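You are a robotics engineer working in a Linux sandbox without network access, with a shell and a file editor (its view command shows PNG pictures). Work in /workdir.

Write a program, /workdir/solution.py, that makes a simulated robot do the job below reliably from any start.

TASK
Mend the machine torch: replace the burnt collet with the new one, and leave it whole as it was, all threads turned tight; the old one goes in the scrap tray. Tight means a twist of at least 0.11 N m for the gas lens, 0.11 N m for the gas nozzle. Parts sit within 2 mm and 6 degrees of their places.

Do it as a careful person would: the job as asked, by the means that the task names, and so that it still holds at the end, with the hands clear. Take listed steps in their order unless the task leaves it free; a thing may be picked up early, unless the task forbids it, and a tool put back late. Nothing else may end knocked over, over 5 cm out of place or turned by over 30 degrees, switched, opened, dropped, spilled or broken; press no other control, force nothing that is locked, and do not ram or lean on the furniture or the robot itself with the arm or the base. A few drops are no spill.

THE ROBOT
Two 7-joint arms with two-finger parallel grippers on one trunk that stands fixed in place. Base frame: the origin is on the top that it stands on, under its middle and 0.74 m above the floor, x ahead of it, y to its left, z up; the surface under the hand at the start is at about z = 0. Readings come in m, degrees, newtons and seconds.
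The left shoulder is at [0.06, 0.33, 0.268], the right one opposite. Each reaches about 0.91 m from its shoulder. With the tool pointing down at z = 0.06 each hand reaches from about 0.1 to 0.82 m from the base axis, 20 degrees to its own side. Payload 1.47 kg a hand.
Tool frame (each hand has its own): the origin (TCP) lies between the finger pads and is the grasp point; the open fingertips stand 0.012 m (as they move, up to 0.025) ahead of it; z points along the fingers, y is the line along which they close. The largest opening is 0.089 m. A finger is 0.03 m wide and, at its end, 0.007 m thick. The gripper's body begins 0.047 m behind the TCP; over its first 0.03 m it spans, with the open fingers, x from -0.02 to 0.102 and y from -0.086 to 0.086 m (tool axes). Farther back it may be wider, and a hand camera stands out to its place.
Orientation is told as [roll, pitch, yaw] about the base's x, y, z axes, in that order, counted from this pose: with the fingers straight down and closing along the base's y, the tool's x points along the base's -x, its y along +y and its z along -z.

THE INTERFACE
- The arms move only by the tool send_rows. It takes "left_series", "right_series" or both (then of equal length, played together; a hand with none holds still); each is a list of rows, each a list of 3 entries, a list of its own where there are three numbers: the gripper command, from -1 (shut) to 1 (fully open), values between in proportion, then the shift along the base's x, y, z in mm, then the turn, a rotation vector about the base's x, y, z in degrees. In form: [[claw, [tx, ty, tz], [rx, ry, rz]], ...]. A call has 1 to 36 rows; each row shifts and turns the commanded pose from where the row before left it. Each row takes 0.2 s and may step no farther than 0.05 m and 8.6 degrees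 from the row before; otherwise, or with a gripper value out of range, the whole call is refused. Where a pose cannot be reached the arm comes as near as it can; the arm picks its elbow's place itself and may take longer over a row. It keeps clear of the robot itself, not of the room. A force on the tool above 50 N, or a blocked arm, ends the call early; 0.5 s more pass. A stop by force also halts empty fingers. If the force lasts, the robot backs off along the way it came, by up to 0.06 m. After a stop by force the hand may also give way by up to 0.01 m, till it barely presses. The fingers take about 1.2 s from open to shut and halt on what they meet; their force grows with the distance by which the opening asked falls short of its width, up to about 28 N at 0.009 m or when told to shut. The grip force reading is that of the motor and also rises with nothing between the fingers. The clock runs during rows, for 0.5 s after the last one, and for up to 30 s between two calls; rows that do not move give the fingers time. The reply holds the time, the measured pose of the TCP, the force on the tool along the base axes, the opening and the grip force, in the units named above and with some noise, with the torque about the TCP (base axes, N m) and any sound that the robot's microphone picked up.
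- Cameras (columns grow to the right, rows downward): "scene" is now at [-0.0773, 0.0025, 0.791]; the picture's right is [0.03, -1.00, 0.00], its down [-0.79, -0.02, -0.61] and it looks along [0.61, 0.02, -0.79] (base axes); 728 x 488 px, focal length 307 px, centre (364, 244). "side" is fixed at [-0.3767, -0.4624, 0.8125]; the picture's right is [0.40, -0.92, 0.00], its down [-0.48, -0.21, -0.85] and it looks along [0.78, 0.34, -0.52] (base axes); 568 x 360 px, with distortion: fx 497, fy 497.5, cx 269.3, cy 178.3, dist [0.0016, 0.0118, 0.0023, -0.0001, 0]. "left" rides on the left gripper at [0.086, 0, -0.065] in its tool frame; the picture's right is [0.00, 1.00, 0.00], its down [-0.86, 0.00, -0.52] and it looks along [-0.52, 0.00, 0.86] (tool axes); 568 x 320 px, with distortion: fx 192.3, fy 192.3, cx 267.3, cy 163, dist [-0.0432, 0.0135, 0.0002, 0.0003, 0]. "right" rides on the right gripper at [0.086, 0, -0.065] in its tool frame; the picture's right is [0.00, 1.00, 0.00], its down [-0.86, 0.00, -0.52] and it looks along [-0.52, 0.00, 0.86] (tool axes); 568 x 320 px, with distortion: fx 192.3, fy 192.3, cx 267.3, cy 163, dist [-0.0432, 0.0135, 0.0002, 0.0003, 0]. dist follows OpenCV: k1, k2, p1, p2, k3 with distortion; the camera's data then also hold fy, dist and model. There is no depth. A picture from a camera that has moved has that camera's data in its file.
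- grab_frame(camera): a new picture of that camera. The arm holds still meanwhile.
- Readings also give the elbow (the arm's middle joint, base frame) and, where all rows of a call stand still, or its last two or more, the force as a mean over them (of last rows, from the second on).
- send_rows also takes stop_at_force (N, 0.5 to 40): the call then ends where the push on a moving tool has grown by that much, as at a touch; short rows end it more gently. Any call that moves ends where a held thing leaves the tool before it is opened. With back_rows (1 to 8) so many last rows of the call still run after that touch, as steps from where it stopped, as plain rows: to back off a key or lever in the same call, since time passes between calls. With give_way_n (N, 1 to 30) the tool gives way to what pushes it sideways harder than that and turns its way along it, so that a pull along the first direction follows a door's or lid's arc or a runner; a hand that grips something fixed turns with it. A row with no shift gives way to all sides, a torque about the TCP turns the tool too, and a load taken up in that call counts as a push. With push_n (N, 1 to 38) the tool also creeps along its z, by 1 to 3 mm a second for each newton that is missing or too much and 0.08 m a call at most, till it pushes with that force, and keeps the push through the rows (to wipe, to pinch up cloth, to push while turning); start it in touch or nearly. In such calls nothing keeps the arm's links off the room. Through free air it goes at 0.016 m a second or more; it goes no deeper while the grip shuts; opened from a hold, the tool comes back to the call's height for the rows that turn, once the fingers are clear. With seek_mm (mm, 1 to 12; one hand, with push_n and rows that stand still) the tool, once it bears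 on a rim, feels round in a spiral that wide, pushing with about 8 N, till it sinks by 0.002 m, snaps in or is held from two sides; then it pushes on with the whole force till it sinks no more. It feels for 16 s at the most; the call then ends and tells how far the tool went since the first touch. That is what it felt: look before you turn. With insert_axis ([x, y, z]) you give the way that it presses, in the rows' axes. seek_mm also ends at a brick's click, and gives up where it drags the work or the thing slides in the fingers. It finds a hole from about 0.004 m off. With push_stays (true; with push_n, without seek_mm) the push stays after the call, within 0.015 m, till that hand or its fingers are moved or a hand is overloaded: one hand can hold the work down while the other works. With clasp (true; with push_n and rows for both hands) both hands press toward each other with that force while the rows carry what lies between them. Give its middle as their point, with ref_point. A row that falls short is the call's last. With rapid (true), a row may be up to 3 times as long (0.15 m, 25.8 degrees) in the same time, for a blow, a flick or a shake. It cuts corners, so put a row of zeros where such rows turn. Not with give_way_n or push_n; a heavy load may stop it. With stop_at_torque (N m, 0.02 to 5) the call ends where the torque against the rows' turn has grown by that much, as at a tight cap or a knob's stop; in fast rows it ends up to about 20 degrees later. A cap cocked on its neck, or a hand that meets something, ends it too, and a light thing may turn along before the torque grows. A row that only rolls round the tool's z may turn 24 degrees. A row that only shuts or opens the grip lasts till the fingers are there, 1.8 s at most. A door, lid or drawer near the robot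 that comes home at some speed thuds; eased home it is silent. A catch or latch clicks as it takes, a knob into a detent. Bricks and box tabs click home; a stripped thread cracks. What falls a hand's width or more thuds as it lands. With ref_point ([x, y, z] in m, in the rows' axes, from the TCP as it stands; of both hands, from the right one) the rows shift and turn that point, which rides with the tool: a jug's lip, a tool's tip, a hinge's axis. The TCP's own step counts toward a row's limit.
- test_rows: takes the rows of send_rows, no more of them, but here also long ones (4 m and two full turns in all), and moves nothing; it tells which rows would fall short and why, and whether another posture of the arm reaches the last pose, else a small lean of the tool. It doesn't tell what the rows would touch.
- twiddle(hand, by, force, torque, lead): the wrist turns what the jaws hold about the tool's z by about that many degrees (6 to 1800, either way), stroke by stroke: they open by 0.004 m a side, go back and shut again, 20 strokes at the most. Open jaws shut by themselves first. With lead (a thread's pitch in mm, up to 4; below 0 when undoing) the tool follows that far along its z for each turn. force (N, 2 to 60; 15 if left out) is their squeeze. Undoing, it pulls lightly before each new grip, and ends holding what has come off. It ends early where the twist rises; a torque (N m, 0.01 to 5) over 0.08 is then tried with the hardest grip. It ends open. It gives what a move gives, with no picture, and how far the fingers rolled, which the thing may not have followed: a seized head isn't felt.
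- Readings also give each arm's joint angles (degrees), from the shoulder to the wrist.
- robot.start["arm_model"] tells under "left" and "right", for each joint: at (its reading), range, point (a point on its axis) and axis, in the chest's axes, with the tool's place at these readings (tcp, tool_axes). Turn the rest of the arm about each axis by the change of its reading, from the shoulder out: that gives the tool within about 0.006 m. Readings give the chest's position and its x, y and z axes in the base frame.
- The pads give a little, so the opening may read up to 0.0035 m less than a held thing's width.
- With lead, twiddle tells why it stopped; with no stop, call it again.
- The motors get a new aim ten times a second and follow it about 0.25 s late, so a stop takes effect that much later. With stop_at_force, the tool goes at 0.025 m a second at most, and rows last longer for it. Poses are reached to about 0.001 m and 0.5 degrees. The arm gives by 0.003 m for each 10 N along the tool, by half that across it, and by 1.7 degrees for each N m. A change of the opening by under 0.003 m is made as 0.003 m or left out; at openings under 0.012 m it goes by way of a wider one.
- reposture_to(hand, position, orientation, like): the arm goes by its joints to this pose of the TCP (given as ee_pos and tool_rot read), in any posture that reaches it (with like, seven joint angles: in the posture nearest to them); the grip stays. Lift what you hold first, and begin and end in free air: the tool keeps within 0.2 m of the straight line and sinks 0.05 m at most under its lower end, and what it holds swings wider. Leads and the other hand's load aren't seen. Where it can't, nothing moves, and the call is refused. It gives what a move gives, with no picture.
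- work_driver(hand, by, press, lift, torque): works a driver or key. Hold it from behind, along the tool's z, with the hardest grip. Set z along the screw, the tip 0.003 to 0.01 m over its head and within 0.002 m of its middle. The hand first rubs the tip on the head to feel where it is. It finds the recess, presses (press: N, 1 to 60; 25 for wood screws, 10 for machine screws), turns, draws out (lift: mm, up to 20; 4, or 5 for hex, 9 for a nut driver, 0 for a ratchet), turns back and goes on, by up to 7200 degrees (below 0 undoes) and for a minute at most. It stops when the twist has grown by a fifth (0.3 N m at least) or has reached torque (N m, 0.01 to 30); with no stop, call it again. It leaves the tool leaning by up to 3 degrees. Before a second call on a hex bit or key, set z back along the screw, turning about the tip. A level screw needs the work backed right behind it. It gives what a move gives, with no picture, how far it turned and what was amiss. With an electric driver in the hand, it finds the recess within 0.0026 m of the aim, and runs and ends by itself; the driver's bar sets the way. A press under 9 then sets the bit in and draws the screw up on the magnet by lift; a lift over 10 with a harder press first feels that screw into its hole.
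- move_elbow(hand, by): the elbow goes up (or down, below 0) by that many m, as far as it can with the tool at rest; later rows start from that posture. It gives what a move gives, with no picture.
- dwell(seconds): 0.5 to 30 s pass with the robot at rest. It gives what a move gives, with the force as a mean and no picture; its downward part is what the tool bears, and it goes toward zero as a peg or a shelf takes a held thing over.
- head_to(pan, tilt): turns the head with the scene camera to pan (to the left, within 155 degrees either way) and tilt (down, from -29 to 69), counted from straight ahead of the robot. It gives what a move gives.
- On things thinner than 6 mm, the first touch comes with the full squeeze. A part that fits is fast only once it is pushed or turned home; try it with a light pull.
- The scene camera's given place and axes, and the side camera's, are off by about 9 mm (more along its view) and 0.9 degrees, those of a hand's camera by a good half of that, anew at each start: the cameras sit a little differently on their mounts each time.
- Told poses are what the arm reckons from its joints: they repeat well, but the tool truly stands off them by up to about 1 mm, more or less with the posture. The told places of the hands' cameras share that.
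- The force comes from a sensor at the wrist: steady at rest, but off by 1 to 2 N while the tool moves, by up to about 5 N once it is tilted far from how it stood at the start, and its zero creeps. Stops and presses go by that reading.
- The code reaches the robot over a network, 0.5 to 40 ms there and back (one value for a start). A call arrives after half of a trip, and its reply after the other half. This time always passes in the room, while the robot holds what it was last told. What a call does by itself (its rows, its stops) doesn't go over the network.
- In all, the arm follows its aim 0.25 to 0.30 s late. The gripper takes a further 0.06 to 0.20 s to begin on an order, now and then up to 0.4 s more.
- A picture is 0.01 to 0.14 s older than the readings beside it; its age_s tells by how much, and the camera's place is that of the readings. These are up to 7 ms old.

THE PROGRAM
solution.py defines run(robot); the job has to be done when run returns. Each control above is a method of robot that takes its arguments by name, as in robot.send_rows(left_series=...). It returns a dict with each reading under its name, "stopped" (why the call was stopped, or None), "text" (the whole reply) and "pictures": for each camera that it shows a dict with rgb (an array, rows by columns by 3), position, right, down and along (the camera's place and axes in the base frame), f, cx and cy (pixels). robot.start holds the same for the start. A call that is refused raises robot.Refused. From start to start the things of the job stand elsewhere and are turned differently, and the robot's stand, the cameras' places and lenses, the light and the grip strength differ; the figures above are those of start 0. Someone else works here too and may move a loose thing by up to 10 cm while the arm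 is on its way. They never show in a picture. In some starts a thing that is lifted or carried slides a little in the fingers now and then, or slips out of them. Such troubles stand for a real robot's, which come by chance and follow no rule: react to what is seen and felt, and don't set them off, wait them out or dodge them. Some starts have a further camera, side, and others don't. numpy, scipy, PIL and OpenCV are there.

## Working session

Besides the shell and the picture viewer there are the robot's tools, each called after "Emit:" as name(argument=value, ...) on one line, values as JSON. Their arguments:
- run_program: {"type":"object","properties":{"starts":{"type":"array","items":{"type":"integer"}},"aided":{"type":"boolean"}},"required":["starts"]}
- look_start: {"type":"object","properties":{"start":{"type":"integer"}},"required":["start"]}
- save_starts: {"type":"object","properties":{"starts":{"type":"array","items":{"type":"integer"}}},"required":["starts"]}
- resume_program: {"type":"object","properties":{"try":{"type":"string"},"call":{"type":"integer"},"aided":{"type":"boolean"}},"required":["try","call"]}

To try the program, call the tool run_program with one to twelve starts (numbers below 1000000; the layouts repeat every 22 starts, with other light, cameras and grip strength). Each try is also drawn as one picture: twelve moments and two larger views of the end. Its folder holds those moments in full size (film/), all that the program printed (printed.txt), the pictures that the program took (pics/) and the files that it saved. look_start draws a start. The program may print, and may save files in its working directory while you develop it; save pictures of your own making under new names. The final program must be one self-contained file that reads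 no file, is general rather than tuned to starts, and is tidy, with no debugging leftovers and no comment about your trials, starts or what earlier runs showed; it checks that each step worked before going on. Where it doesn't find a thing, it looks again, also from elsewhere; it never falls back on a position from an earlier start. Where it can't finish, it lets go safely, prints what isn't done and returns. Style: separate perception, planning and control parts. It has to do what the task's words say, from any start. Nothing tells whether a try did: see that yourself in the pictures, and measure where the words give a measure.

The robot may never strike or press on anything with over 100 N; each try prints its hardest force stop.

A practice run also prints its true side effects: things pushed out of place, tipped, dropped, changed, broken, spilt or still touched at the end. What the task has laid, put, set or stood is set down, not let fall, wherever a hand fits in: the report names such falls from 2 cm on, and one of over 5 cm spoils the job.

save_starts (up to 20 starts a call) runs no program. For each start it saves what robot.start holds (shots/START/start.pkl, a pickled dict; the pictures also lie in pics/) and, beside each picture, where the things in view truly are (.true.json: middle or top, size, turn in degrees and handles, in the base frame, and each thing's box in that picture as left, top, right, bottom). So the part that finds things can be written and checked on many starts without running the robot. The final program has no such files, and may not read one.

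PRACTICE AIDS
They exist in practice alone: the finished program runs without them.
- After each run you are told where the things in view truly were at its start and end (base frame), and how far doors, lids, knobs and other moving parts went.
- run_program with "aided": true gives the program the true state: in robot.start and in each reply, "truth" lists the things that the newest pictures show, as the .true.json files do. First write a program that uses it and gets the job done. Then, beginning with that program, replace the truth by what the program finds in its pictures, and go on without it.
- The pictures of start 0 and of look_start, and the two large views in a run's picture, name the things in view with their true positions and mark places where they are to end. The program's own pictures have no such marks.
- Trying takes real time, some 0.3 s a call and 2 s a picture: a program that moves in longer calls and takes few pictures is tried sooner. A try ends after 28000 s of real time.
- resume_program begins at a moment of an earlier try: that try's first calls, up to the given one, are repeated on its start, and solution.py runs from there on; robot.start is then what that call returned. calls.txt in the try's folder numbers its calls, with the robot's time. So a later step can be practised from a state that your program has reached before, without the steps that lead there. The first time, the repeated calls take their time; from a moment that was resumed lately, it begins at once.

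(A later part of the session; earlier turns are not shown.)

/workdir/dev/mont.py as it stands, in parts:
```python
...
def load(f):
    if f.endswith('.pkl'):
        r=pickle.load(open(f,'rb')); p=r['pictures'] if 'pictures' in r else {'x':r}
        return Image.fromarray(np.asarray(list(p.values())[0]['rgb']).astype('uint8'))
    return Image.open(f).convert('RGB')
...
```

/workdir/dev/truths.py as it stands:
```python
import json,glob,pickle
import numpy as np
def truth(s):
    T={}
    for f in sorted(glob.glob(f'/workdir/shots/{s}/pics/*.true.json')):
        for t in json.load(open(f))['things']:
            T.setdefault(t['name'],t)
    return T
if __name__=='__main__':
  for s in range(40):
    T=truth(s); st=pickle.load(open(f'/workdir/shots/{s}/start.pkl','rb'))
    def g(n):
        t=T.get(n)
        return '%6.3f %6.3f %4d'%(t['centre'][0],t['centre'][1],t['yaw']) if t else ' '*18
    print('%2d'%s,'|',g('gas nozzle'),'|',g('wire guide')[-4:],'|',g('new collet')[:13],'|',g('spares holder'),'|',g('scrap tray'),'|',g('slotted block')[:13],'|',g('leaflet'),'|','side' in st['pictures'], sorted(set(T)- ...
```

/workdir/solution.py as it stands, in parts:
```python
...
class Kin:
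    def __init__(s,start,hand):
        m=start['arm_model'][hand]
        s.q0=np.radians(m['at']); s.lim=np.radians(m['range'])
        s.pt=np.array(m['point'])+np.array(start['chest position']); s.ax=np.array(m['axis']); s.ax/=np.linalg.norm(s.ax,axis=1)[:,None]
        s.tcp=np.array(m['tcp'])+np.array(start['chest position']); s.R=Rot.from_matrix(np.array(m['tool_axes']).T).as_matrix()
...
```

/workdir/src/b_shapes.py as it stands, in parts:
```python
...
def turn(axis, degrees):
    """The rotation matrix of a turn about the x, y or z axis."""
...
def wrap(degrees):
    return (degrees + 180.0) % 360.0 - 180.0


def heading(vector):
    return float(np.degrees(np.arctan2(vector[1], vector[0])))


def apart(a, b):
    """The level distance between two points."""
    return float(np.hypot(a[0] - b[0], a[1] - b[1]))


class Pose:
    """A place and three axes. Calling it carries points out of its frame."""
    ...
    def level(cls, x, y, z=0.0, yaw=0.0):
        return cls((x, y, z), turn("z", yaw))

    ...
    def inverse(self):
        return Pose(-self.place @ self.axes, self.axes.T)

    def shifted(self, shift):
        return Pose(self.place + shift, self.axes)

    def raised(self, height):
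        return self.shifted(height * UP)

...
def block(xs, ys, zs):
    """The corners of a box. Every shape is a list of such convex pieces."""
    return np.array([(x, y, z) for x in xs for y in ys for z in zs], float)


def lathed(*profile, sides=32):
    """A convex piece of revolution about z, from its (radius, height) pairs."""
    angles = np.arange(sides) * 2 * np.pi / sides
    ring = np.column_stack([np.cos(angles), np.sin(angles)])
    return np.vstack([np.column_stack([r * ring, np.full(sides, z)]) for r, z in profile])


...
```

View /tmp/m.png

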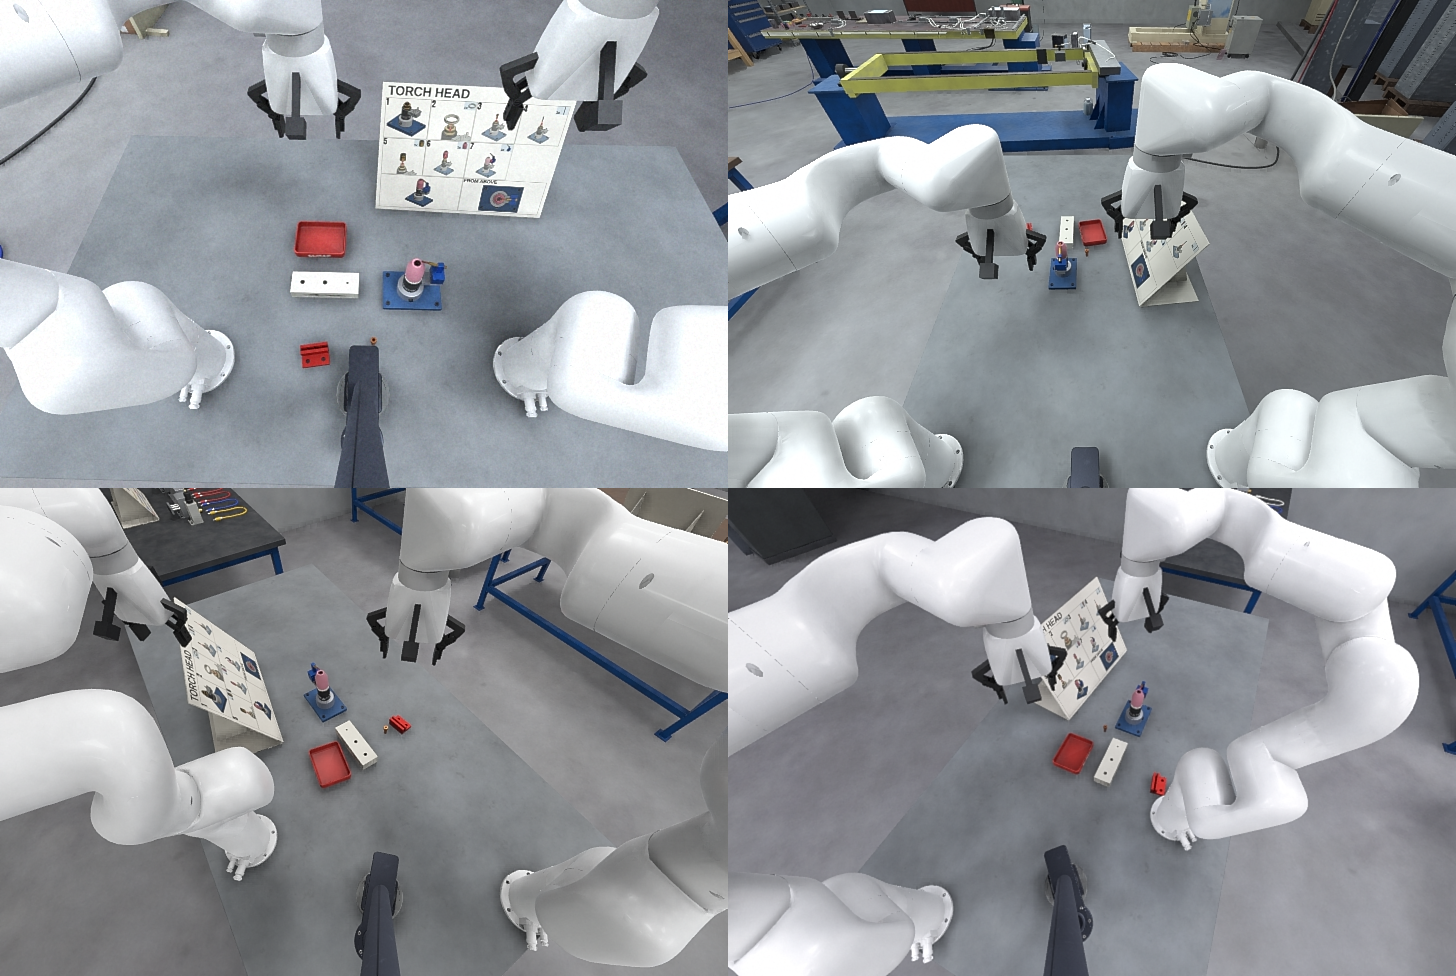

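```bash
cd /workdir && cat > src/c_things.py <<'E'
@dataclass(frozen=True, eq=False)
class Thing:
    """A thing in its own frame: the origin in the middle of its foot, z up."""
    name: str
    colour: str
    coloured: list
    other: tuple = ()

    @property
    def shape(self):
        return [*self.coloured, *self.other]

    @property
    def middle(self):
        points = np.vstack(self.coloured)
        return (points.min(0) + points.max(0)) / 2

    @cached_property
    def faces(self):
        return [np.unique(ConvexHull(piece).equations.round(6), axis=0) for piece in self.shape]

    def distance(self, points):
        """How far each point of its own frame lies outside it, never overstated."""
        return np.min([(points @ faces[:, :3].T + faces[:, 3]).max(1) for faces in self.faces], axis=0)


@dataclass(frozen=True, eq=False)
class Part(Thing):
    """A thing that belongs on the torch."""
    seat: tuple = ()        # its origin in the torch's frame
    width: float = 0.0      # between the fingers
    pinch: float = 0.0      # the fingertips' height over its foot in an upright grasp
    entry: float = 0.0      # how far over its seat it is free to move sideways
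    thread: float = 0.0     # the length of its thread
    round: bool = True


THREAD_PITCH = 0.0015
COLLET = [lathed((0.0031, 0), (0.0043, 0.0012), (0.0043, 0.021)), lathed((0.0064, 0.021), (0.0064, 0.031))]
GUIDE = Part("wire guide", "blue",
             [block((-0.012, 0.012), (-0.018, 0.018), (0, 0.026)),
              block((-0.0044, 0.0059), (-0.005, 0.005), (0.026, 0.056))],
             (rod((0.013, 0.0445), (-0.0235, 0.061), 0.003), rod((-0.0235, 0.061), (-0.0385, 0.068), 0.002)),
             seat=(0.047, 0, 0.085), width=0.036, pinch=0.011, entry=0.017, round=False)
NOZZLE = Part("gas nozzle", "pink", [lathed((0.018, 0), (0.018, 0.0374), (0.0105, 0.054))],
              seat=(0, 0, 0.091), width=0.036, pinch=0.012, entry=0.062, thread=0.0045)
LENS = Part("gas lens", "brass", [lathed((0.011, 0), (0.011, 0.026))],
            seat=(0, 0, 0.099), width=0.022, pinch=0.007, entry=0.054, thread=0.0045)
ELECTRODE = Part("electrode", "dark", [lathed((0.002, 0), (0.002, 0.060), (0.0003, 0.067), sides=12)],
                 seat=(0, 0, 0.085), width=0.004, pinch=0.040, entry=0.032)
OLD_COLLET = Part("burnt collet", "dark", COLLET, seat=(0, 0, 0.086), width=0.0127, pinch=0.0225, entry=0.020)
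NEW_COLLET = Part("new collet", "copper", COLLET, seat=(0, 0, 0.086), width=0.0127, pinch=0.0225, entry=0.020)

# The torch without its loose parts, on its plate; x points to the wire guide's bracket.
TORCH = Thing("torch", "blue",
              [np.vstack([block((-0.060, 0.070), (-0.045, 0.045), (0, 0.0104)),
                          block((-0.0584, 0.0684), (-0.0434, 0.0434), (0.012,))])],
              (lathed((0.028, 0.012), (0.028, 0.036)), lathed((0.019, 0.036), (0.019, 0.091)),
               lathed((0.014, 0.091), (0.014, 0.098)), lathed((0.008, 0.098), (0.008, 0.106)),
               block((0.015, 0.060), (-0.013, 0.013), (0.068, 0.078)),
               block((0.034, 0.060), (-0.019, 0.019), (0.078, 0.085))))
HOLDER = Thing("spares holder", "white", [block((-0.075, 0.075), (-0.025, 0.025), (0, 0.030))])
TRAY = Thing("scrap tray", "red", [block((-0.060, 0.060), (-0.045, 0.045), (0, 0.025))])
SLOTTED_BLOCK = Thing("slotted block", "red", [block((-0.028, 0.028), (-0.020, 0.020), (0, 0.026))])
LEAFLET = Thing("leaflet", "white",
                [np.array([(x, y, z) for x in (-0.21, 0.21) for y, z in ((-0.096, 0), (0.09, 0.265))])],
                (np.array([(x, y, z) for x in (-0.21, 0.21) for y, z in ((-0.096, 0), (0.096, 0), (0.096, 0.265))]),))
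HEAD_POST = Thing("head post", "dark", [lathed((0.065, 0), (0.065, 0.02), sides=12),
                                        lathed((0.035, 0), (0.035, 0.8), sides=12)])
ARM_FOOT = Thing("arm's foot", "white", [lathed((0.07, 0), (0.07, 0.2), sides=12)])
E
cat > src/a_head.py <<'E'
"""Replace the burnt collet of a machine torch.

The torch is taken apart from the top (wire guide, gas nozzle, gas lens, electrode,
collet) and built up again in the order of its leaflet. The file has five parts:
the shapes of things, perception, planning, control, and the job itself.
Lengths are in metres and angles in degrees.
"""
from dataclasses import dataclass
from functools import cached_property

import cv2
import numpy as np
from scipy.optimize import least_squares
from scipy.spatial import ConvexHull
from scipy.spatial.transform import Rotation


class Trouble(Exception):
    """A step has failed, and trying it again has not helped."""


class Setback(Exception):
    """A step has failed, but may work from its beginning again."""


E
cat > src/g_plan.py <<'E'
# ----------------------------------------------------------------------------
# Planning
# ----------------------------------------------------------------------------

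FINGER_REACH = 0.023    # from the TCP to the tips of nearly shut fingers
FINGER_ROOM = 0.016     # how much wider than a part the fingers open round it
FULL_OPENING = 0.0887
WRIST_BACK, WRIST_ASIDE, ARM_STRETCH = 0.247, 0.076, 0.632
MOST_SWING = 115.0      # of the hand's camera, from pointing away from the shoulder


def tool_axes(yaw, tilt=0.0):
    """The fingers point down, tilted toward the camera's side, which lies at `yaw`."""
    return turn("z", yaw) @ turn("y", -tilt) @ np.diag([1.0, -1.0, -1.0])


def tilt_of(tool):
    return float(np.degrees(np.arccos(np.clip(-tool.axes[2, 2], -1, 1))))


def upright(pose):
    return pose.axes[2, 2] > 0.9


def hand_balls(opening):
    """Balls (x, y, z, radius) that fill out the hand, in the tool's frame."""
    balls = [(0.086, 0, -0.068, 0.024), (0.05, 0, -0.085, 0.015),
             (0, 0, -0.13, 0.048), (0, 0, -0.18, 0.045), (0, 0, -0.24, 0.05)]
    for side in (-1, 1):
        balls += [(x, side * (opening / 2 + 0.004), z, 0.0045)
                  for x in (-0.011, 0, 0.011) for z in (0.019, 0.010, 0.001)]
        balls += [(x, side * (opening / 2 + 0.007), -0.012, 0.009) for x in (-0.007, 0.007)]
        balls += [(0, side * (opening / 2 + 0.013), -0.030, 0.017),
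                  (0, side * (opening / 2 + 0.022), -0.058, 0.020), (0, side * 0.02, -0.09, 0.04)]
    return np.array(balls)


def held_balls(part, grip):
    corners = np.vstack([piece[::4] if len(piece) > 8 else piece for piece in part.shape])
    return np.column_stack([grip(corners), np.zeros(len(corners))])


def between(start, end, spin, share):
    """The pose part way along a straight move that turns by `spin` about the vertical."""
    rest = turn("z", -spin) @ end.axes @ start.axes.T
    lean = Rotation.from_rotvec(share * Rotation.from_matrix(rest).as_rotvec()).as_matrix()
    return Pose(start.place + share * (end.place - start.place), turn("z", share * spin) @ lean @ start.axes)


class Planner:
    """Chooses one arm's poses and ways among the things in `world` (thing: pose)."""

    def __init__(self, side, shoulders, world):
        self.side, self.world = side, world
        self.shoulder = shoulders[side]
        self.fixtures = [(HEAD_POST, Pose())] + [(ARM_FOOT, Pose.level(*at[:2])) for at in shoulders.values()]

    def bearing(self, place):
        return heading(place - self.shoulder)

    def swing(self, tool):
        return wrap(tool.yaw - self.bearing(tool.place))

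    def stretch(self, tool):
        """How far the arm's two long links have to span."""
        along = tool.axes[:, 2]
        back = self.shoulder - (tool.place - WRIST_BACK * along)
        axial = back @ along
        return float(np.hypot(np.linalg.norm(back - axial * along) - WRIST_ASIDE, axial))

    def reaches(self, tool):
        return self.stretch(tool) <= ARM_STRETCH and apart(tool.place, self.shoulder) > 0.19

    def gaps(self, tools, balls, skip=()):
        """For each pose, the room between the hand and forearm and each thing but those to skip."""
        centres = []
        for tool in tools:
            wrist = tool((0, 0, -WRIST_BACK))
            forearm = wrist + np.outer((0.12, 0.24, 0.36, 0.48), self.shoulder + 0.2 * UP - wrist)
            centres.append(np.vstack([tool(balls[:, :3]), forearm]))
        centres, radii = np.vstack(centres), np.concatenate([balls[:, 3], np.full(4, 0.055)])
        things = [item for item in self.world.items() if item[0] not in skip] + self.fixtures
        return np.column_stack([(thing.distance(pose.inverse()(centres)).reshape(len(tools), -1) - radii).min(1)
                                for thing, pose in things])

    def costs(self, tools, opening, skip=(), rise=0.0):
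        """How awkward each pose is, with room to rise from it; infinite if it can't be taken."""
        costs = np.full(len(tools), np.inf)
        fit = [k for k, tool in enumerate(tools)
               if abs(self.swing(tool)) <= MOST_SWING and self.reaches(tool) and self.reaches(tool.raised(rise))]
        if fit:
            balls = hand_balls(opening)
            gaps = self.gaps([tools[k].raised(h) for k in fit for h in (0, rise)], balls, skip)
            for k, gap in zip(fit, gaps.reshape(len(fit), 2, -1).min(1)):
                tool = tools[k]
                over_bench = (tool(balls[:, :3])[:, 2] - balls[:, 3]).min()
                if gap.min() > 0.002 and over_bench > -0.001:
                    costs[k] = (4 * (np.maximum(1 - gap / 0.035, 0) ** 2).sum() + tilt_of(tool) / 10
                                + 0.5 * (self.swing(tool) / MOST_SWING) ** 2
                                + max(self.stretch(tool) - 0.60, 0) / 0.04)
        return costs

    def best(self, tools, opening, skip=(), rise=0.0):
        """The least awkward of these poses, and its cost."""
        costs = self.costs(tools, opening, skip, rise)
        return tools[int(np.argmin(costs))], float(costs.min())

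    def placing(self, part, grip, berth):
        """The tool's pose that holds the part at its berth, and the cost of it."""
        spins = range(0, 360, 15) if berth.any_way_round else berth.spins
        tools = [berth.pose * Pose(axes=turn("z", spin)) * grip.inverse() for spin in spins]
        return self.best(tools, part.width + FINGER_ROOM, {part, *berth.support}, berth.entry)

    def grasp(self, part, origin, berth):
        """The best grasp for taking the part from one berth to another, and its cost."""
        chosen = None, np.inf
        for tools in grasps(part, origin.pose):
            tool, cost = self.best(tools, part.width + FINGER_ROOM, {part, *origin.support}, origin.entry)
            if cost < chosen[1]:
                cost += self.placing(part, grip_on(part, origin.pose, tool), berth)[1]
                chosen = min(chosen, (tool, cost), key=lambda option: option[1])
        return chosen

    def within_reach(self, tool):
        """This pose, drawn in toward the shoulder as far as it has to be."""
        inward = turn("z", self.bearing(tool.place)) @ (-0.005, 0, 0)
        while self.stretch(tool) > ARM_STRETCH and apart(tool.place, self.shoulder) > 0.3:
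            tool = tool.shifted(inward)
        return tool

    def way(self, start, goal, swing, balls, skip=()):
        """Legs (pose, spin) up, across and down, no higher than keeps the hand clear.

        `swing` is the camera's present swing, with the full turns that the wrist has made.
        """
        spin = wrap(self.bearing(goal.place) - self.bearing(start.place)) + self.swing(goal) - swing
        wanted = np.minimum(self.gaps([start, goal], balls, skip).min(0) - 0.003, 0.025)
        options = []
        for height in np.arange(min(start.place[2], goal.place[2]), 0.46, 0.03):
            first, second = (self.within_reach(end.raised(max(height - end.place[2], 0))) for end in (start, goal))
            legs = [(first, 0.0), (second, spin), (goal, 0.0)]
            tools = [tool for begin, (end, turning) in zip((start, first, second), legs)
                     for tool in steps(begin, end, turning, 0.012)]
            options.append(((self.gaps(tools, balls, skip) - wanted).min(), legs))
            if options[-1][0] >= 0:
                break
        return max(options, key=lambda option: option[0])[1]

    def rest_pose(self):
        """Out to its own side, clear of the work and of the scene camera's view."""
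        bearing = 65.0 * np.sign(self.shoulder[1])
        place = self.shoulder + turn("z", bearing) @ (0.33, 0, 0.15)
        return Pose(place, tool_axes(bearing - 90.0 * np.sign(bearing)))

    def free_spot(self, part, torch):
        """A place near the torch where the part can stand, with room for the hand round it."""
        spots = [torch * Pose.level(x, y) for x in np.arange(-0.14, 0.13, 0.02) for y in np.arange(-0.14, 0.15, 0.02)]
        feet = np.array([spot.place for spot in spots])
        room = np.min([thing.distance(pose.inverse()(feet + 0.005 * UP))
                       for thing, pose in [*self.world.items(), *self.fixtures] if thing is not part], axis=0)
        scores = []
        for spot, gap in zip(spots, room):
            over = Pose(spot.place + 0.15 * UP, tool_axes(0))
            scores.append(min(gap, 0.075) - 0.1 * apart(spot.place, torch.place)
                          - 2 * max(self.stretch(over) - 0.59, 0) - max(0.28 - apart(spot.place, self.shoulder), 0)
                          - max(0.2 - apart(spot.place, (0, 0)), 0))
        return spots[int(np.argmax(scores))]


def steps(start, end, spin, length, angle=8.0):
    """Poses evenly along a straight move, no farther apart than this; the last is its end."""
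    rest = Rotation.from_matrix(turn("z", -spin) @ end.axes @ start.axes.T).magnitude()
    count = max(np.linalg.norm(end.place - start.place) / length, (abs(spin) + np.degrees(rest)) / angle, 1)
    count = int(np.ceil(count))
    return [between(start, end, spin, (k + 1) / count) for k in range(count)]


@dataclass
class Berth:
    """Where a part stands or is to stand."""
    pose: Pose
    entry: float = 0.015        # how far over it the part is free to move sideways
    support: tuple = ()         # the things that the fingers have to come close to
    fitted: bool = False        # whether the part goes into or onto something
    any_way_round: bool = True
    spins: tuple = (0,)


def grasps(part, pose):
    """Lists of grasps of a part, each list with one tilt, the easiest first."""
    if upright(pose):
        yaws = range(0, 360, 15) if part.round else (pose.yaw, pose.yaw + 180)
        for tilt in (0, 10, 20, 30, 40):
            tips = pose((0, 0, part.pinch + 0.005 * np.tan(np.radians(tilt))))
            yield [Pose(tips, tool_axes(yaw, tilt)) * Pose((0, 0, -FINGER_REACH)) for yaw in yaws]


def grip_on(part, pose, tool):
    """The part's pose in the tool's frame once the fingers have shut on it and centred it."""
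    grip = tool.inverse() * pose
    return grip.shifted((0, -grip((0, 0, part.pinch))[1], 0))


E
cat > src/h_arm.py <<'E'
# ----------------------------------------------------------------------------
# Control
# ----------------------------------------------------------------------------

STILL = (np.zeros(3), np.zeros(3))
MOST_ROWS = 36


class Arm:
    """Moves one arm and its gripper, and keeps its latest readings."""

    def __init__(self, robot, side, planner):
        self.robot, self.side, self.planner = robot, side, planner
        self.readings = robot.start
        self.asked_opening = self.opening
        self.load, self.grip = None, None
        model = robot.start["arm_model"][side]
        self.wrist_sense = -np.sign(np.dot(model["axis"][6], model["tool_axes"][2]))

    def reading(self, name):
        return np.array(self.readings[f"{self.side}_{name}"], float)

    @property
    def tool(self):
        axes = Rotation.from_euler("xyz", self.reading("tool_rot"), degrees=True).as_matrix()
        return Pose(self.reading("ee_pos"), axes @ np.diag([-1.0, 1.0, -1.0]))

    @property
    def opening(self):
        return float(self.reading("width"))

    @property
    def swing(self):
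        """The camera's swing from pointing away from the shoulder, as the wrist is wound."""
        wound = self.wrist_sense * self.reading("joint angles")[6]
        return wound + wrap(self.planner.swing(self.tool) - wound)

    def holds(self, part):
        return part.width - 0.0032 < self.opening < part.width + 0.004

    def send(self, moves, **options):
        """Plays (shift, turn) rows, and tells whether something stopped them."""
        claw = float(np.clip(2 * self.asked_opening / FULL_OPENING - 1, -1, 1))
        rows = [[claw, (1000 * np.asarray(shift)).tolist(), np.asarray(spin, float).tolist()] for shift, spin in moves]
        for first in range(0, len(rows), MOST_ROWS):
            series = {f"{self.side}_series": rows[first:first + MOST_ROWS]}
            self.readings = self.robot.send_rows(**series, **options)
            if self.load and not self.holds(self.load):
                part, self.load = self.load, None
                raise Setback(f"the {part.name} has left the fingers")
            if self.readings["stopped"]:
                return True
        return False

    def follow(self, legs, pace=0.04, **options):
        """Goes straight from pose to pose; each leg is (pose, spin about the vertical)."""
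        tools = [self.tool]
        for goal, spin in legs:
            tools += steps(tools[-1], goal, spin, pace) + [goal]
        moves = [(b.place - a.place, Rotation.from_matrix(b.axes @ a.axes.T).as_rotvec(degrees=True))
                 for a, b in zip(tools, tools[1:])]
        return self.send(moves, **options)

    def move(self, goal, pace=0.03):
        if self.follow([(goal, wrap(goal.yaw - self.tool.yaw))], pace):
            raise Setback("the hand has met something")

    def travel(self, goal):
        """Goes round and over the things on the bench to this pose."""
        balls = hand_balls(self.opening)
        if self.load:
            balls = np.vstack([balls, held_balls(self.load, self.grip)])
        legs = self.planner.way(self.tool, goal, self.swing, balls, {self.load})
        if self.follow(legs, 0.03 if self.load else 0.04):
            raise Setback("the hand has met something")
        if np.linalg.norm(self.tool.place - goal.place) > 0.004:
            raise Setback("the arm has fallen short")

    def feel(self, goal, force, pace=0.005):
        """Goes slowly toward the goal, and tells whether it touched something on the way."""
        return self.follow([(goal, wrap(goal.yaw - self.tool.yaw))], pace, stop_at_force=force)

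    def roll(self, degrees, rate, lead=0.0, **options):
        """Turns about the vertical, rising by `lead` for each turn to the left."""
        count = int(np.ceil(abs(degrees) / rate))
        row = (lead * degrees / 360 / count * UP, degrees / count * UP)
        return self.send([row] * count + [STILL], **options)

    def twist(self, count=3):
        """The mean torque with which the held part resists a turn to the right."""
        torques = []
        for _ in range(count):
            self.send([STILL])
            torques.append(self.reading("wrist_torque")[2])
        return float(np.mean(torques))

    def open(self, opening):
        self.load, self.asked_opening = None, opening
        self.send([STILL])

    def shut_on(self, part, grip):
        self.asked_opening = 0.0
        self.send([STILL])
        if not self.holds(part):
            raise Setback(f"the fingers have missed the {part.name}")
        self.load, self.grip = part, grip


E
```

```text
(no output)
```

```bash
cd /workdir && cat > src/i_job.py <<'E'
# ----------------------------------------------------------------------------
# The job
# ----------------------------------------------------------------------------

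STROKE = 220.0
TIGHT = 0.11
TRAY_FLOOR = 0.004
SMALL_HOLE, HOLE_DEPTH = (0.05, 0, 0.030), 0.024
PECKS = [(0.0, 0.0)] + [(r * np.cos(a), r * np.sin(a)) for r, count in ((0.0008, 6), (0.0016, 10))
                        for a in np.arange(count) * 2 * np.pi / count]


class Job:
    def __init__(self, robot):
        self.robot, self.world, self.berths = robot, {}, {}
        start = robot.start
        shoulders = {side: np.add(start["chest position"], start["arm_model"][side]["point"][0])
                     for side in ("left", "right")}
        self.arms = [Arm(robot, side, Planner(side, shoulders, self.world)) for side in shoulders]
        self.arm = None
        self.eyes = Eyes(robot, self.world)
        self.steps = [(GUIDE, self.bench, "take the wire guide off"),
                      (NOZZLE, self.bench, "unscrew the gas nozzle"),
                      (LENS, self.bench, "unscrew the gas lens"),
                      (ELECTRODE, self.holder, "pull the electrode out"),
                      (OLD_COLLET, self.tray, "put the burnt collet in the scrap tray"),
                      (NEW_COLLET, self.seat, "fit the new collet"),
                      (ELECTRODE, self.seat, "fit the electrode"),
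                      (LENS, self.seat, "screw the gas lens on"),
                      (NOZZLE, self.seat, "screw the gas nozzle on"),
                      (GUIDE, self.seat, "fit the wire guide")]

    def mend(self):
        self.survey()
        while self.steps:
            self.transfer(*self.steps[0])
            self.steps.pop(0)
        self.arm.travel(self.arm.planner.rest_pose())

    # Where parts go

    def seat(self, part):
        return Berth(self.world[TORCH] * Pose(part.seat), part.entry + 0.007, (TORCH, *self.fitted()), True, part.round)

    def bench(self, part):
        return Berth(self.arm.planner.free_spot(part, self.world[TORCH]), any_way_round=part.round,
                     spins=range(0, 360, 15))

    def holder(self, part):
        return Berth(self.world[HOLDER] * Pose(SMALL_HOLE).raised(-HOLE_DEPTH), HOLE_DEPTH + 0.008, (HOLDER,), True)

    def tray(self, part):
        return Berth(self.world[TRAY].raised(TRAY_FLOOR), 0.03, (TRAY,))

    def fitted(self):
        return [part for part, berth in self.berths.items() if TORCH in berth.support]

    def settle(self, part, berth):
        self.berths[part], self.world[part] = berth, berth.pose

    # Looking about

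    def survey(self):
        for arm in self.arms:
            arm.follow([(arm.tool.raised(max(0.4 - arm.tool.place[2], 0)), 0)])
            arm.travel(arm.planner.rest_pose())
        self.eyes.survey()
        top = Pose(self.world[TORCH].place + 0.2 * UP, tool_axes(0))
        self.seat_all()
        self.use(min(self.arms, key=lambda arm: arm.planner.stretch(top)))

    def seat_all(self):
        for part in (OLD_COLLET, ELECTRODE, LENS, NOZZLE, GUIDE):
            self.settle(part, self.seat(part))
        self.settle(NEW_COLLET, Berth(self.world[NEW_COLLET]))

    def use(self, arm):
        """Brings this arm to the work and the other to rest; its camera is calibrated on the torch."""
        if self.arm not in (None, arm):
            self.arm.travel(self.arm.planner.rest_pose())
        self.arm = arm
        if arm.side not in self.eyes.mounts:
            views = []
            torch = self.world[TORCH].place
            for swing, height in ((-105, 0.23), (-50, 0.19), (0, 0.25), (50, 0.19), (105, 0.23)):
                over = Pose(torch + height * UP, tool_axes(arm.planner.bearing(torch) + swing))
                arm.travel(arm.planner.within_reach(over))
                views.append(self.eyes.hand(arm))
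            self.eyes.calibrate(arm.side, views)
            for part in self.fitted():
                self.settle(part, self.seat(part))

    # Moving parts

    def transfer(self, part, destination, words):
        for _ in range(4):
            try:
                self.pick(part, destination(part))
                self.put(part, destination)
                print(f"Done: {words}.")
                return
            except Setback as setback:
                print(f"Trying again, since {setback}.")
                self.recover(part)
        raise Trouble(f"the {part.name} could not be moved")

    def pick(self, part, berth):
        origin = self.berths[part]
        options = [(arm, *arm.planner.grasp(part, origin, berth)) for arm in self.arms]
        arm, grasp, cost = min(options, key=lambda option: option[2] + 3 * (option[0] is not self.arm))
        if not np.isfinite(cost):
            raise Trouble(f"no hand can take the {part.name} where it has to go")
        self.use(arm)
        over = max(piece[:, 2].max() for piece in part.shape) - part.pinch + 0.012
        arm.open(part.width + FINGER_ROOM + 0.004)
        arm.travel(arm.planner.within_reach(grasp.raised(over)))
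        found = self.eyes.locate(part, self.eyes.hand(arm))
        if found is None:
            raise Setback(f"the {part.name} is not where it was")
        if TORCH not in origin.support:
            if apart(found.place, origin.pose.place) > 0.006:
                raise Setback(f"the {part.name} has been moved")
            if not part.round:
                grasp = found * origin.pose.inverse() * grasp
            else:
                grasp = grasp.shifted(found.place - origin.pose.place)
            origin.pose = self.world[part] = found
        arm.move(grasp.raised(over - 0.006))
        if arm.feel(grasp, 4):
            raise Setback(f"a finger has met something by the {part.name}")
        arm.shut_on(part, grip_on(part, origin.pose, arm.tool))
        if part.thread and TORCH in origin.support:
            self.unscrew(part, grasp)
        self.eyes.note_grip(arm, self.eyes.hand(arm))
        clear = arm.tool.raised(origin.pose.place[2] + origin.entry - (arm.tool * arm.grip).place[2])
        if arm.feel(clear, 8):
            raise Setback(f"the {part.name} has stuck")
        del self.world[part], self.berths[part]

    def put(self, part, destination):
        arm, berth = self.arm, destination(part)
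        goal, cost = arm.planner.placing(part, arm.grip, berth)
        if not np.isfinite(cost):
            raise Setback(f"the {part.name} can't be put down from this grasp")
        arm.travel(goal.raised(berth.entry + 0.004))
        self.eyes.check_grip(arm, self.eyes.hand(arm))
        if berth.fitted:
            self.insert(part, goal.raised(part.thread), berth.entry - part.thread)
        else:
            arm.move(goal.raised(0.007))
            if not arm.feel(goal.raised(-0.008), 2, 0.002):
                raise Setback(f"the {part.name} has not met the ground")
        if part.thread and berth.fitted:
            self.screw_on(part, goal)
        resting = goal * arm.grip
        self.eyes.hand(arm)
        arm.open(part.width + FINGER_ROOM + 0.004)
        self.settle(part, replace(berth, pose=resting))
        arm.move(arm.planner.within_reach(arm.tool.raised(
            max(piece[:, 2].max() for piece in part.shape) - part.pinch + 0.012)))
        if self.eyes.locate(part, self.eyes.hand(arm)) is None:
            raise Setback(f"the {part.name} does not stand where it was put")

    def insert(self, part, goal, entry):
        """Lowers the part to the goal; where it bears on a rim, it tries round about."""
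        arm = self.arm
        height = entry - 0.003
        for shift in PECKS:
            aim = goal.shifted((*shift, 0))
            arm.move(aim.raised(height))
            arm.feel(aim.raised(-0.005), 3, 0.004)
            short = arm.tool.place[2] - goal.place[2]
            if short < 0.003:
                return
            arm.move(arm.tool.raised(0.004))
            height = short + 0.003
        raise Setback(f"the {part.name} has not gone home")

    def rewind(self, part, place, swing):
        """Lets go of a threaded part and takes it again with the wrist turned to this swing."""
        arm, grip = self.arm, self.arm.grip
        arm.open(part.width + 0.014)
        arm.roll(swing - arm.swing, 23)
        arm.move(Pose(place, tool_axes(arm.tool.yaw)))
        arm.shut_on(part, grip)

    def unscrew(self, part, grasp):
        arm, turned = self.arm, 0.0
        for _ in range(12):
            stroke = STROKE / 2 - arm.swing
            arm.roll(stroke, 15, THREAD_PITCH)
            turned += stroke
            if turned * THREAD_PITCH / 360 > part.thread and not arm.feel(arm.tool.raised(0.005), 3, 0.0025):
                return
            self.rewind(part, grasp.place + min(turned * THREAD_PITCH / 360, part.thread) * UP, -STROKE / 2)
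        raise Trouble(f"the {part.name} does not come off its thread")

    def screw_on(self, part, goal):
        arm, turned = self.arm, 0.0
        for _ in range(10):
            self.rewind(part, goal.place + max(part.thread - turned * THREAD_PITCH / 360, 0) * UP, STROKE / 2)
            before = arm.swing
            seated = arm.roll(-STROKE, 12, THREAD_PITCH, stop_at_torque=0.07)
            turned += before - arm.swing
            if seated and self.tighten(part, goal):
                return
        raise Trouble(f"the {part.name} does not come tight")

    def tighten(self, part, goal):
        """Turns on by small steps till the part resists well over the twist asked, or the fingers slip."""
        arm, twists = self.arm, []
        if arm.swing < -STROKE / 2 + 10:
            self.rewind(part, goal.place, 0)
        for _ in range(7):
            arm.roll(-4, 2)
            twists.append(arm.twist())
            if len(twists) > 2 and min(twists[-2:]) > 2 * TIGHT:
                break
        print("twists", np.round(twists, 2))
        return np.mean(twists[-3:]) > 1.1 * TIGHT

    def recover(self, part):
        arm = self.arm
        if arm.load:
            raise Trouble("holding")
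        arm.open(min(arm.opening + 0.02, 0.06))
        arm.move(arm.planner.within_reach(arm.tool.raised(0.07)))
        self.eyes.hand(arm)
        pose = self.eyes.search(part, arm)
        if apart(pose.place, self.seat(part).pose.place) < 0.005:
            self.settle(part, self.seat(part))
        elif part is ELECTRODE and upright(pose):
            self.settle(part, self.holder(part))
        else:
            self.settle(part, Berth(pose))


def run(robot):
    job = Job(robot)
    try:
        job.mend()
    except (Trouble, Setback, robot.Refused) as trouble:
        print(f"Stopped, since {trouble}. Not done: {'; '.join(words for *_, words in job.steps)}.")
E
sed -i 's/from dataclasses import dataclass/from dataclasses import dataclass, replace/' src/a_head.py
cat > dev/aided.py <<'E'


# ---- development only: perception from the truth
import pickle, time, traceback
np.set_printoptions(precision=4,suppress=True,linewidth=200)
NAMES={ELECTRODE:'pointed tungsten electrode'}
def tname(t): return NAMES.get(t,t.name)
def true_pose(thing,t):
    c=np.array(t['centre']); z=t['foot_top_z'][0]
    if thing is GUIDE: return Pose.level(c[0],c[1],z,t['yaw'])*Pose((0.013,0,0))
    if t['tilt']>20: return Pose(c,turn('z',t['yaw'])@turn('y',t['tilt']))
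    return Pose.level(c[0],c[1],z,t['yaw'])
class Eyes:
    def __init__(s,robot,world):
        s.robot,s.world,s.mounts,s.truth,s.n=robot,world,{},{},0; s.take(robot.start)
    def take(s,r):
        s.seen={t['name']:t for t in r.get('truth',[]) if 'centre' in t}
        for n,t in s.seen.items():
            o=s.truth.get(n)
            if o and n in('scrap tray','spares holder','slotted block','leaflet','insulator ring','new collet') and np.abs(np.subtract(o['centre'],t['centre'])).max()>0.003: print('   MOVED',n,o['centre'],t['centre'],t['yaw'],t['tilt'])
        s.truth.update(s.seen)
    def grab(s,cam,arm=None):
        r=s.robot.grab_frame(camera=cam); s.take(r); s.n+=1
        extra={}
        if arm: extra=dict(tool=(arm.tool.place,arm.tool.axes),opening=arm.opening,load=arm.load and arm.load.name,grip=arm.load and (arm.grip.place,arm.grip.axes))
        r=dict(r); r['pictures']={k:dict(v,rgb=cv2.imencode('.png',np.asarray(v['rgb']))[1]) for k,v in r['pictures'].items()}
        pickle.dump(dict(r,**extra,tag=traceback.extract_stack()[-3].name),open('v%03d.pkl'%s.n,'wb'))
        if arm and arm.load and tname(arm.load) in s.seen:
            t=s.seen[tname(arm.load)]; g=arm.tool.inverse()*true_pose(arm.load,t)
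            print('   v%03d'%s.n,'held',arm.load.name,'off(mm,tool)',np.round(1000*(g.place-arm.grip.place),1),'tilt',t['tilt'],'yaw',t['yaw'],'z',t['foot_top_z'])
    def hand(s,arm): s.grab(arm.side,arm)
    def survey(s):
        s.grab('scene'); s.fill()
        p=s.world[TORCH].place
        s.robot.head_to(pan=heading(p),tilt=float(min(np.degrees(np.arctan2(0.8,np.hypot(p[0],p[1])+0.08)),69)))
        s.grab('scene'); s.fill()
    def fill(s):
        T=s.truth
        s.world[TORCH]=Pose.level(*T['gas nozzle']['centre'][:2],0,T['wire guide']['yaw'])
        for t in (HOLDER,TRAY,SLOTTED_BLOCK,LEAFLET,NEW_COLLET):
            if t.name in T: s.world[t]=true_pose(t,T[t.name])
    def calibrate(s,side,views):
        if not s.mounts: s.fill()
        s.mounts[side]=0
    def locate(s,part,view):
        t=s.seen.get(tname(part)); print('   v%03d locate'%s.n,part.name,t and (t['centre'],t['yaw'],t['tilt'],t['foot_top_z']))
        if not t or t['tilt']>20: return None
        return true_pose(part,t)
    def note_grip(s,arm,view): pass
    def check_grip(s,arm,view):
        t=s.seen.get(tname(arm.load))
    def search(s,part,arm):
        s.grab('scene'); t=s.truth[tname(part)]; print('   search',tname(part) in s.seen,t); return true_pose(part,t)
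_send=Arm.send
def send(self,moves,**o):
    try: return _send(self,moves,**o)
    finally:
        l=self.readings;h=self.side; st=traceback.extract_stack()
        extra=' | '.join(x for x in l['text'].split('\n') if not x.startswith(('clock','left_','right_','chest','head','left joints','right joints')))
        print('     ',h[0],'/'.join(f.name for f in st[-4:-1]),len(moves),'t',l['clock'],'p',l[h+'_ee_pos'],'r',l[h+'_tool_rot'],'F',l[h+'_force'],'Tz',l[h+'_wrist_torque'][2],'w',l[h+'_width'],'j',[int(a) for a in l[h+'_joint angles']],extra[:150])
Arm.send=send
E
cat > dev/build.sh <<'E'
#!/bin/bash
cd /workdir; cat src/*.py "$@" > solution.py; python3 -c "import ast;ast.parse(open('solution.py').read())"
E
chmod +x dev/build.sh; dev/build.sh dev/aided.py
cat > dev/dry.py <<'E'
# plan-only dry run on the saved starts
import sys; sys.path.insert(0,'/workdir/dev')
exec(open('/workdir/dev/base.py').read())
from truths import truth
exec(open('/workdir/dev/aided.py').read().split('class Eyes')[0])
class Eyes:
    def __init__(s,*a): s.mounts={}
class R: pass
for s in map(int,sys.argv[1:]):
    T=truth(s); T2=truth((s+22)) if s+22<40 else {}
    for k,v in T2.items(): T.setdefault(k,v)
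    r=R(); r.start=pickle.load(open(f'/workdir/shots/{s}/start.pkl','rb')); j=Job(r); w=j.world
    w[TORCH]=Pose.level(*T['gas nozzle']['centre'][:2],0,T['wire guide']['yaw'])
    w[HOLDER]=w[TORCH]*Pose((-.19,.005,0)); w[TRAY]=w[TORCH]*Pose((-.21,.125,0)); w[SLOTTED_BLOCK]=w[TORCH]*Pose((-.2,-.15,0)); w[LEAFLET]=w[TORCH]*Pose((0,.26,0))
    for t in (HOLDER,TRAY,SLOTTED_BLOCK,LEAFLET,NEW_COLLET):
        if t.name in T: w[t]=true_pose(t,T[t.name])
    j.seat_all(); top=Pose(w[TORCH].place+0.2*UP,tool_axes(0)); j.arm=min(j.arms,key=lambda a:a.planner.stretch(top))
    print('start',s,j.arm.side); t0=time.time()
    for part,dest,words in j.steps:
        b=dest(part); o=j.berths[part]
        opts=[(a,*a.planner.grasp(part,o,b)) for a in j.arms]
        a,g,c=min(opts,key=lambda x:x[2]+3*(x[0] is not j.arm))
        if not np.isfinite(c): print('   FAIL',words); break
        j.arm=a; grip=grip_on(part,o.pose,g); del w[part],j.berths[part]; b=dest(part); p,c2=a.planner.placing(part,grip,b)
        print('   %-14s'%part.name,a.side[0],'cost %.1f %.1f'%(c-c2,c2),'tilt %2.0f'%tilt_of(g),'swing %4.0f %4.0f'%(a.planner.swing(g),a.planner.swing(p)),g.place,p.place,'stretch %.3f %.3f'%(a.planner.stretch(g),a.planner.stretch(p)))
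        j.settle(part,replace(b,pose=p*grip))
    print('   time %.1f'%(time.time()-t0))
E
python3 dev/dry.py 0 3 5 9 15 16 17 19 11
```

```text
start 0 rightTraceback (most recent call last):
  File "/workdir/dev/dry.py", line 20, in <module>
    b=dest(part); o=j.berths[part]
  File "solution", line 773, in bench
  File "solution", line 575, in free_spot
  File "solution", line 133, in distance
    val = self.func(instance)
  File "solution", line 129, in faces
  File "scipy/spatial/_qhull.pyx", line 2492, in scipy.spatial._qhull.ConvexHull.__init__
  File "scipy/spatial/_qhull.pyx", line 356, in scipy.spatial._qhull._Qhull.__init__
scipy.spatial._qhull.QhullError: QH6154 Qhull precision error: Initial simplex is flat (facet 1 is coplanar with the interior point)

While executing:  | qhull i Qt
Options selected for Qhull 2020.2.r 2020/08/31:
  run-id 1936659400  incidence  Qtriangulate  _pre-merge  _zero-centrum
  _max-width 0.42  Error-roundoff 3.7e-16  _one-merge 2.6e-15
  _near-inside 1.3e-14  Visible-distance 7.4e-16  U-max-coplanar 7.4e-16
  Width-outside 1.5e-15  _wide-facet 4.4e-15  _maxoutside 2.9e-15

The input to qhull appears to be less than 3 dimensional, or a
computation has overflowed.

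Qhull could not construct a clearly convex simplex from points:
- p3(v4):  0.21  0.09  0.27
- p1(v3): -0.21  0.09  0.27
- p2(v2):  0.21 -0.096     0
- p0(v1): -0.21 -0.096     0

The center point is coplanar with a facet, or a vertex is coplanar
with a neighboring facet.  The maximum round off error for
computing distances is 3.7e-16.  The center point, facets and distances
to the center point are as follows:

center point        0   -0.003   0.1325

facet p1 p2 p0 distance=    0
facet p3 p2 p0 distance=    0
facet p3 p1 p0 distance=    0
facet p3 p1 p2 distance=    0

These points either have a maximum or minimum x-coordinate, or
they maximize the determinant for k coordinates.  Trial points
are first selected from points that maximize a coordinate.

The min and max coordinates for each dimension are:
  0:     -0.21      0.21  difference= 0.42
  1:    -0.096      0.09  difference= 0.186
  2:         0     0.265  difference= 0.265

If the input should be full dimensional, you have several options that
may determine an initial simplex:
  - use 'QJ'  to joggle the input and make it full dimensional
  - use 'QbB' to scale the points to the unit cube
  - use 'QR0' to randomly rotate the input for different maximum points
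  - use 'Qs'  to search all points for the initial simplex
  - use 'En'  to specify a maximum roundoff error less than 3.7e-16.
  - trace execution with 'T3' to see the determinant for each point.

If the input is lower dimensional:
  - use 'QJ' to joggle the input and make it full dimensional
  - use 'Qbk:0Bk:0' to delete coordinate k from the input.  You should
    pick the coordinate with the least range.  The hull will have the
    correct topology.
  - determine the flat containing the points, rotate the points
    into a coordinate plane, and delete the other coordinates.
  - add one or more points to make the input full dimensional.
```

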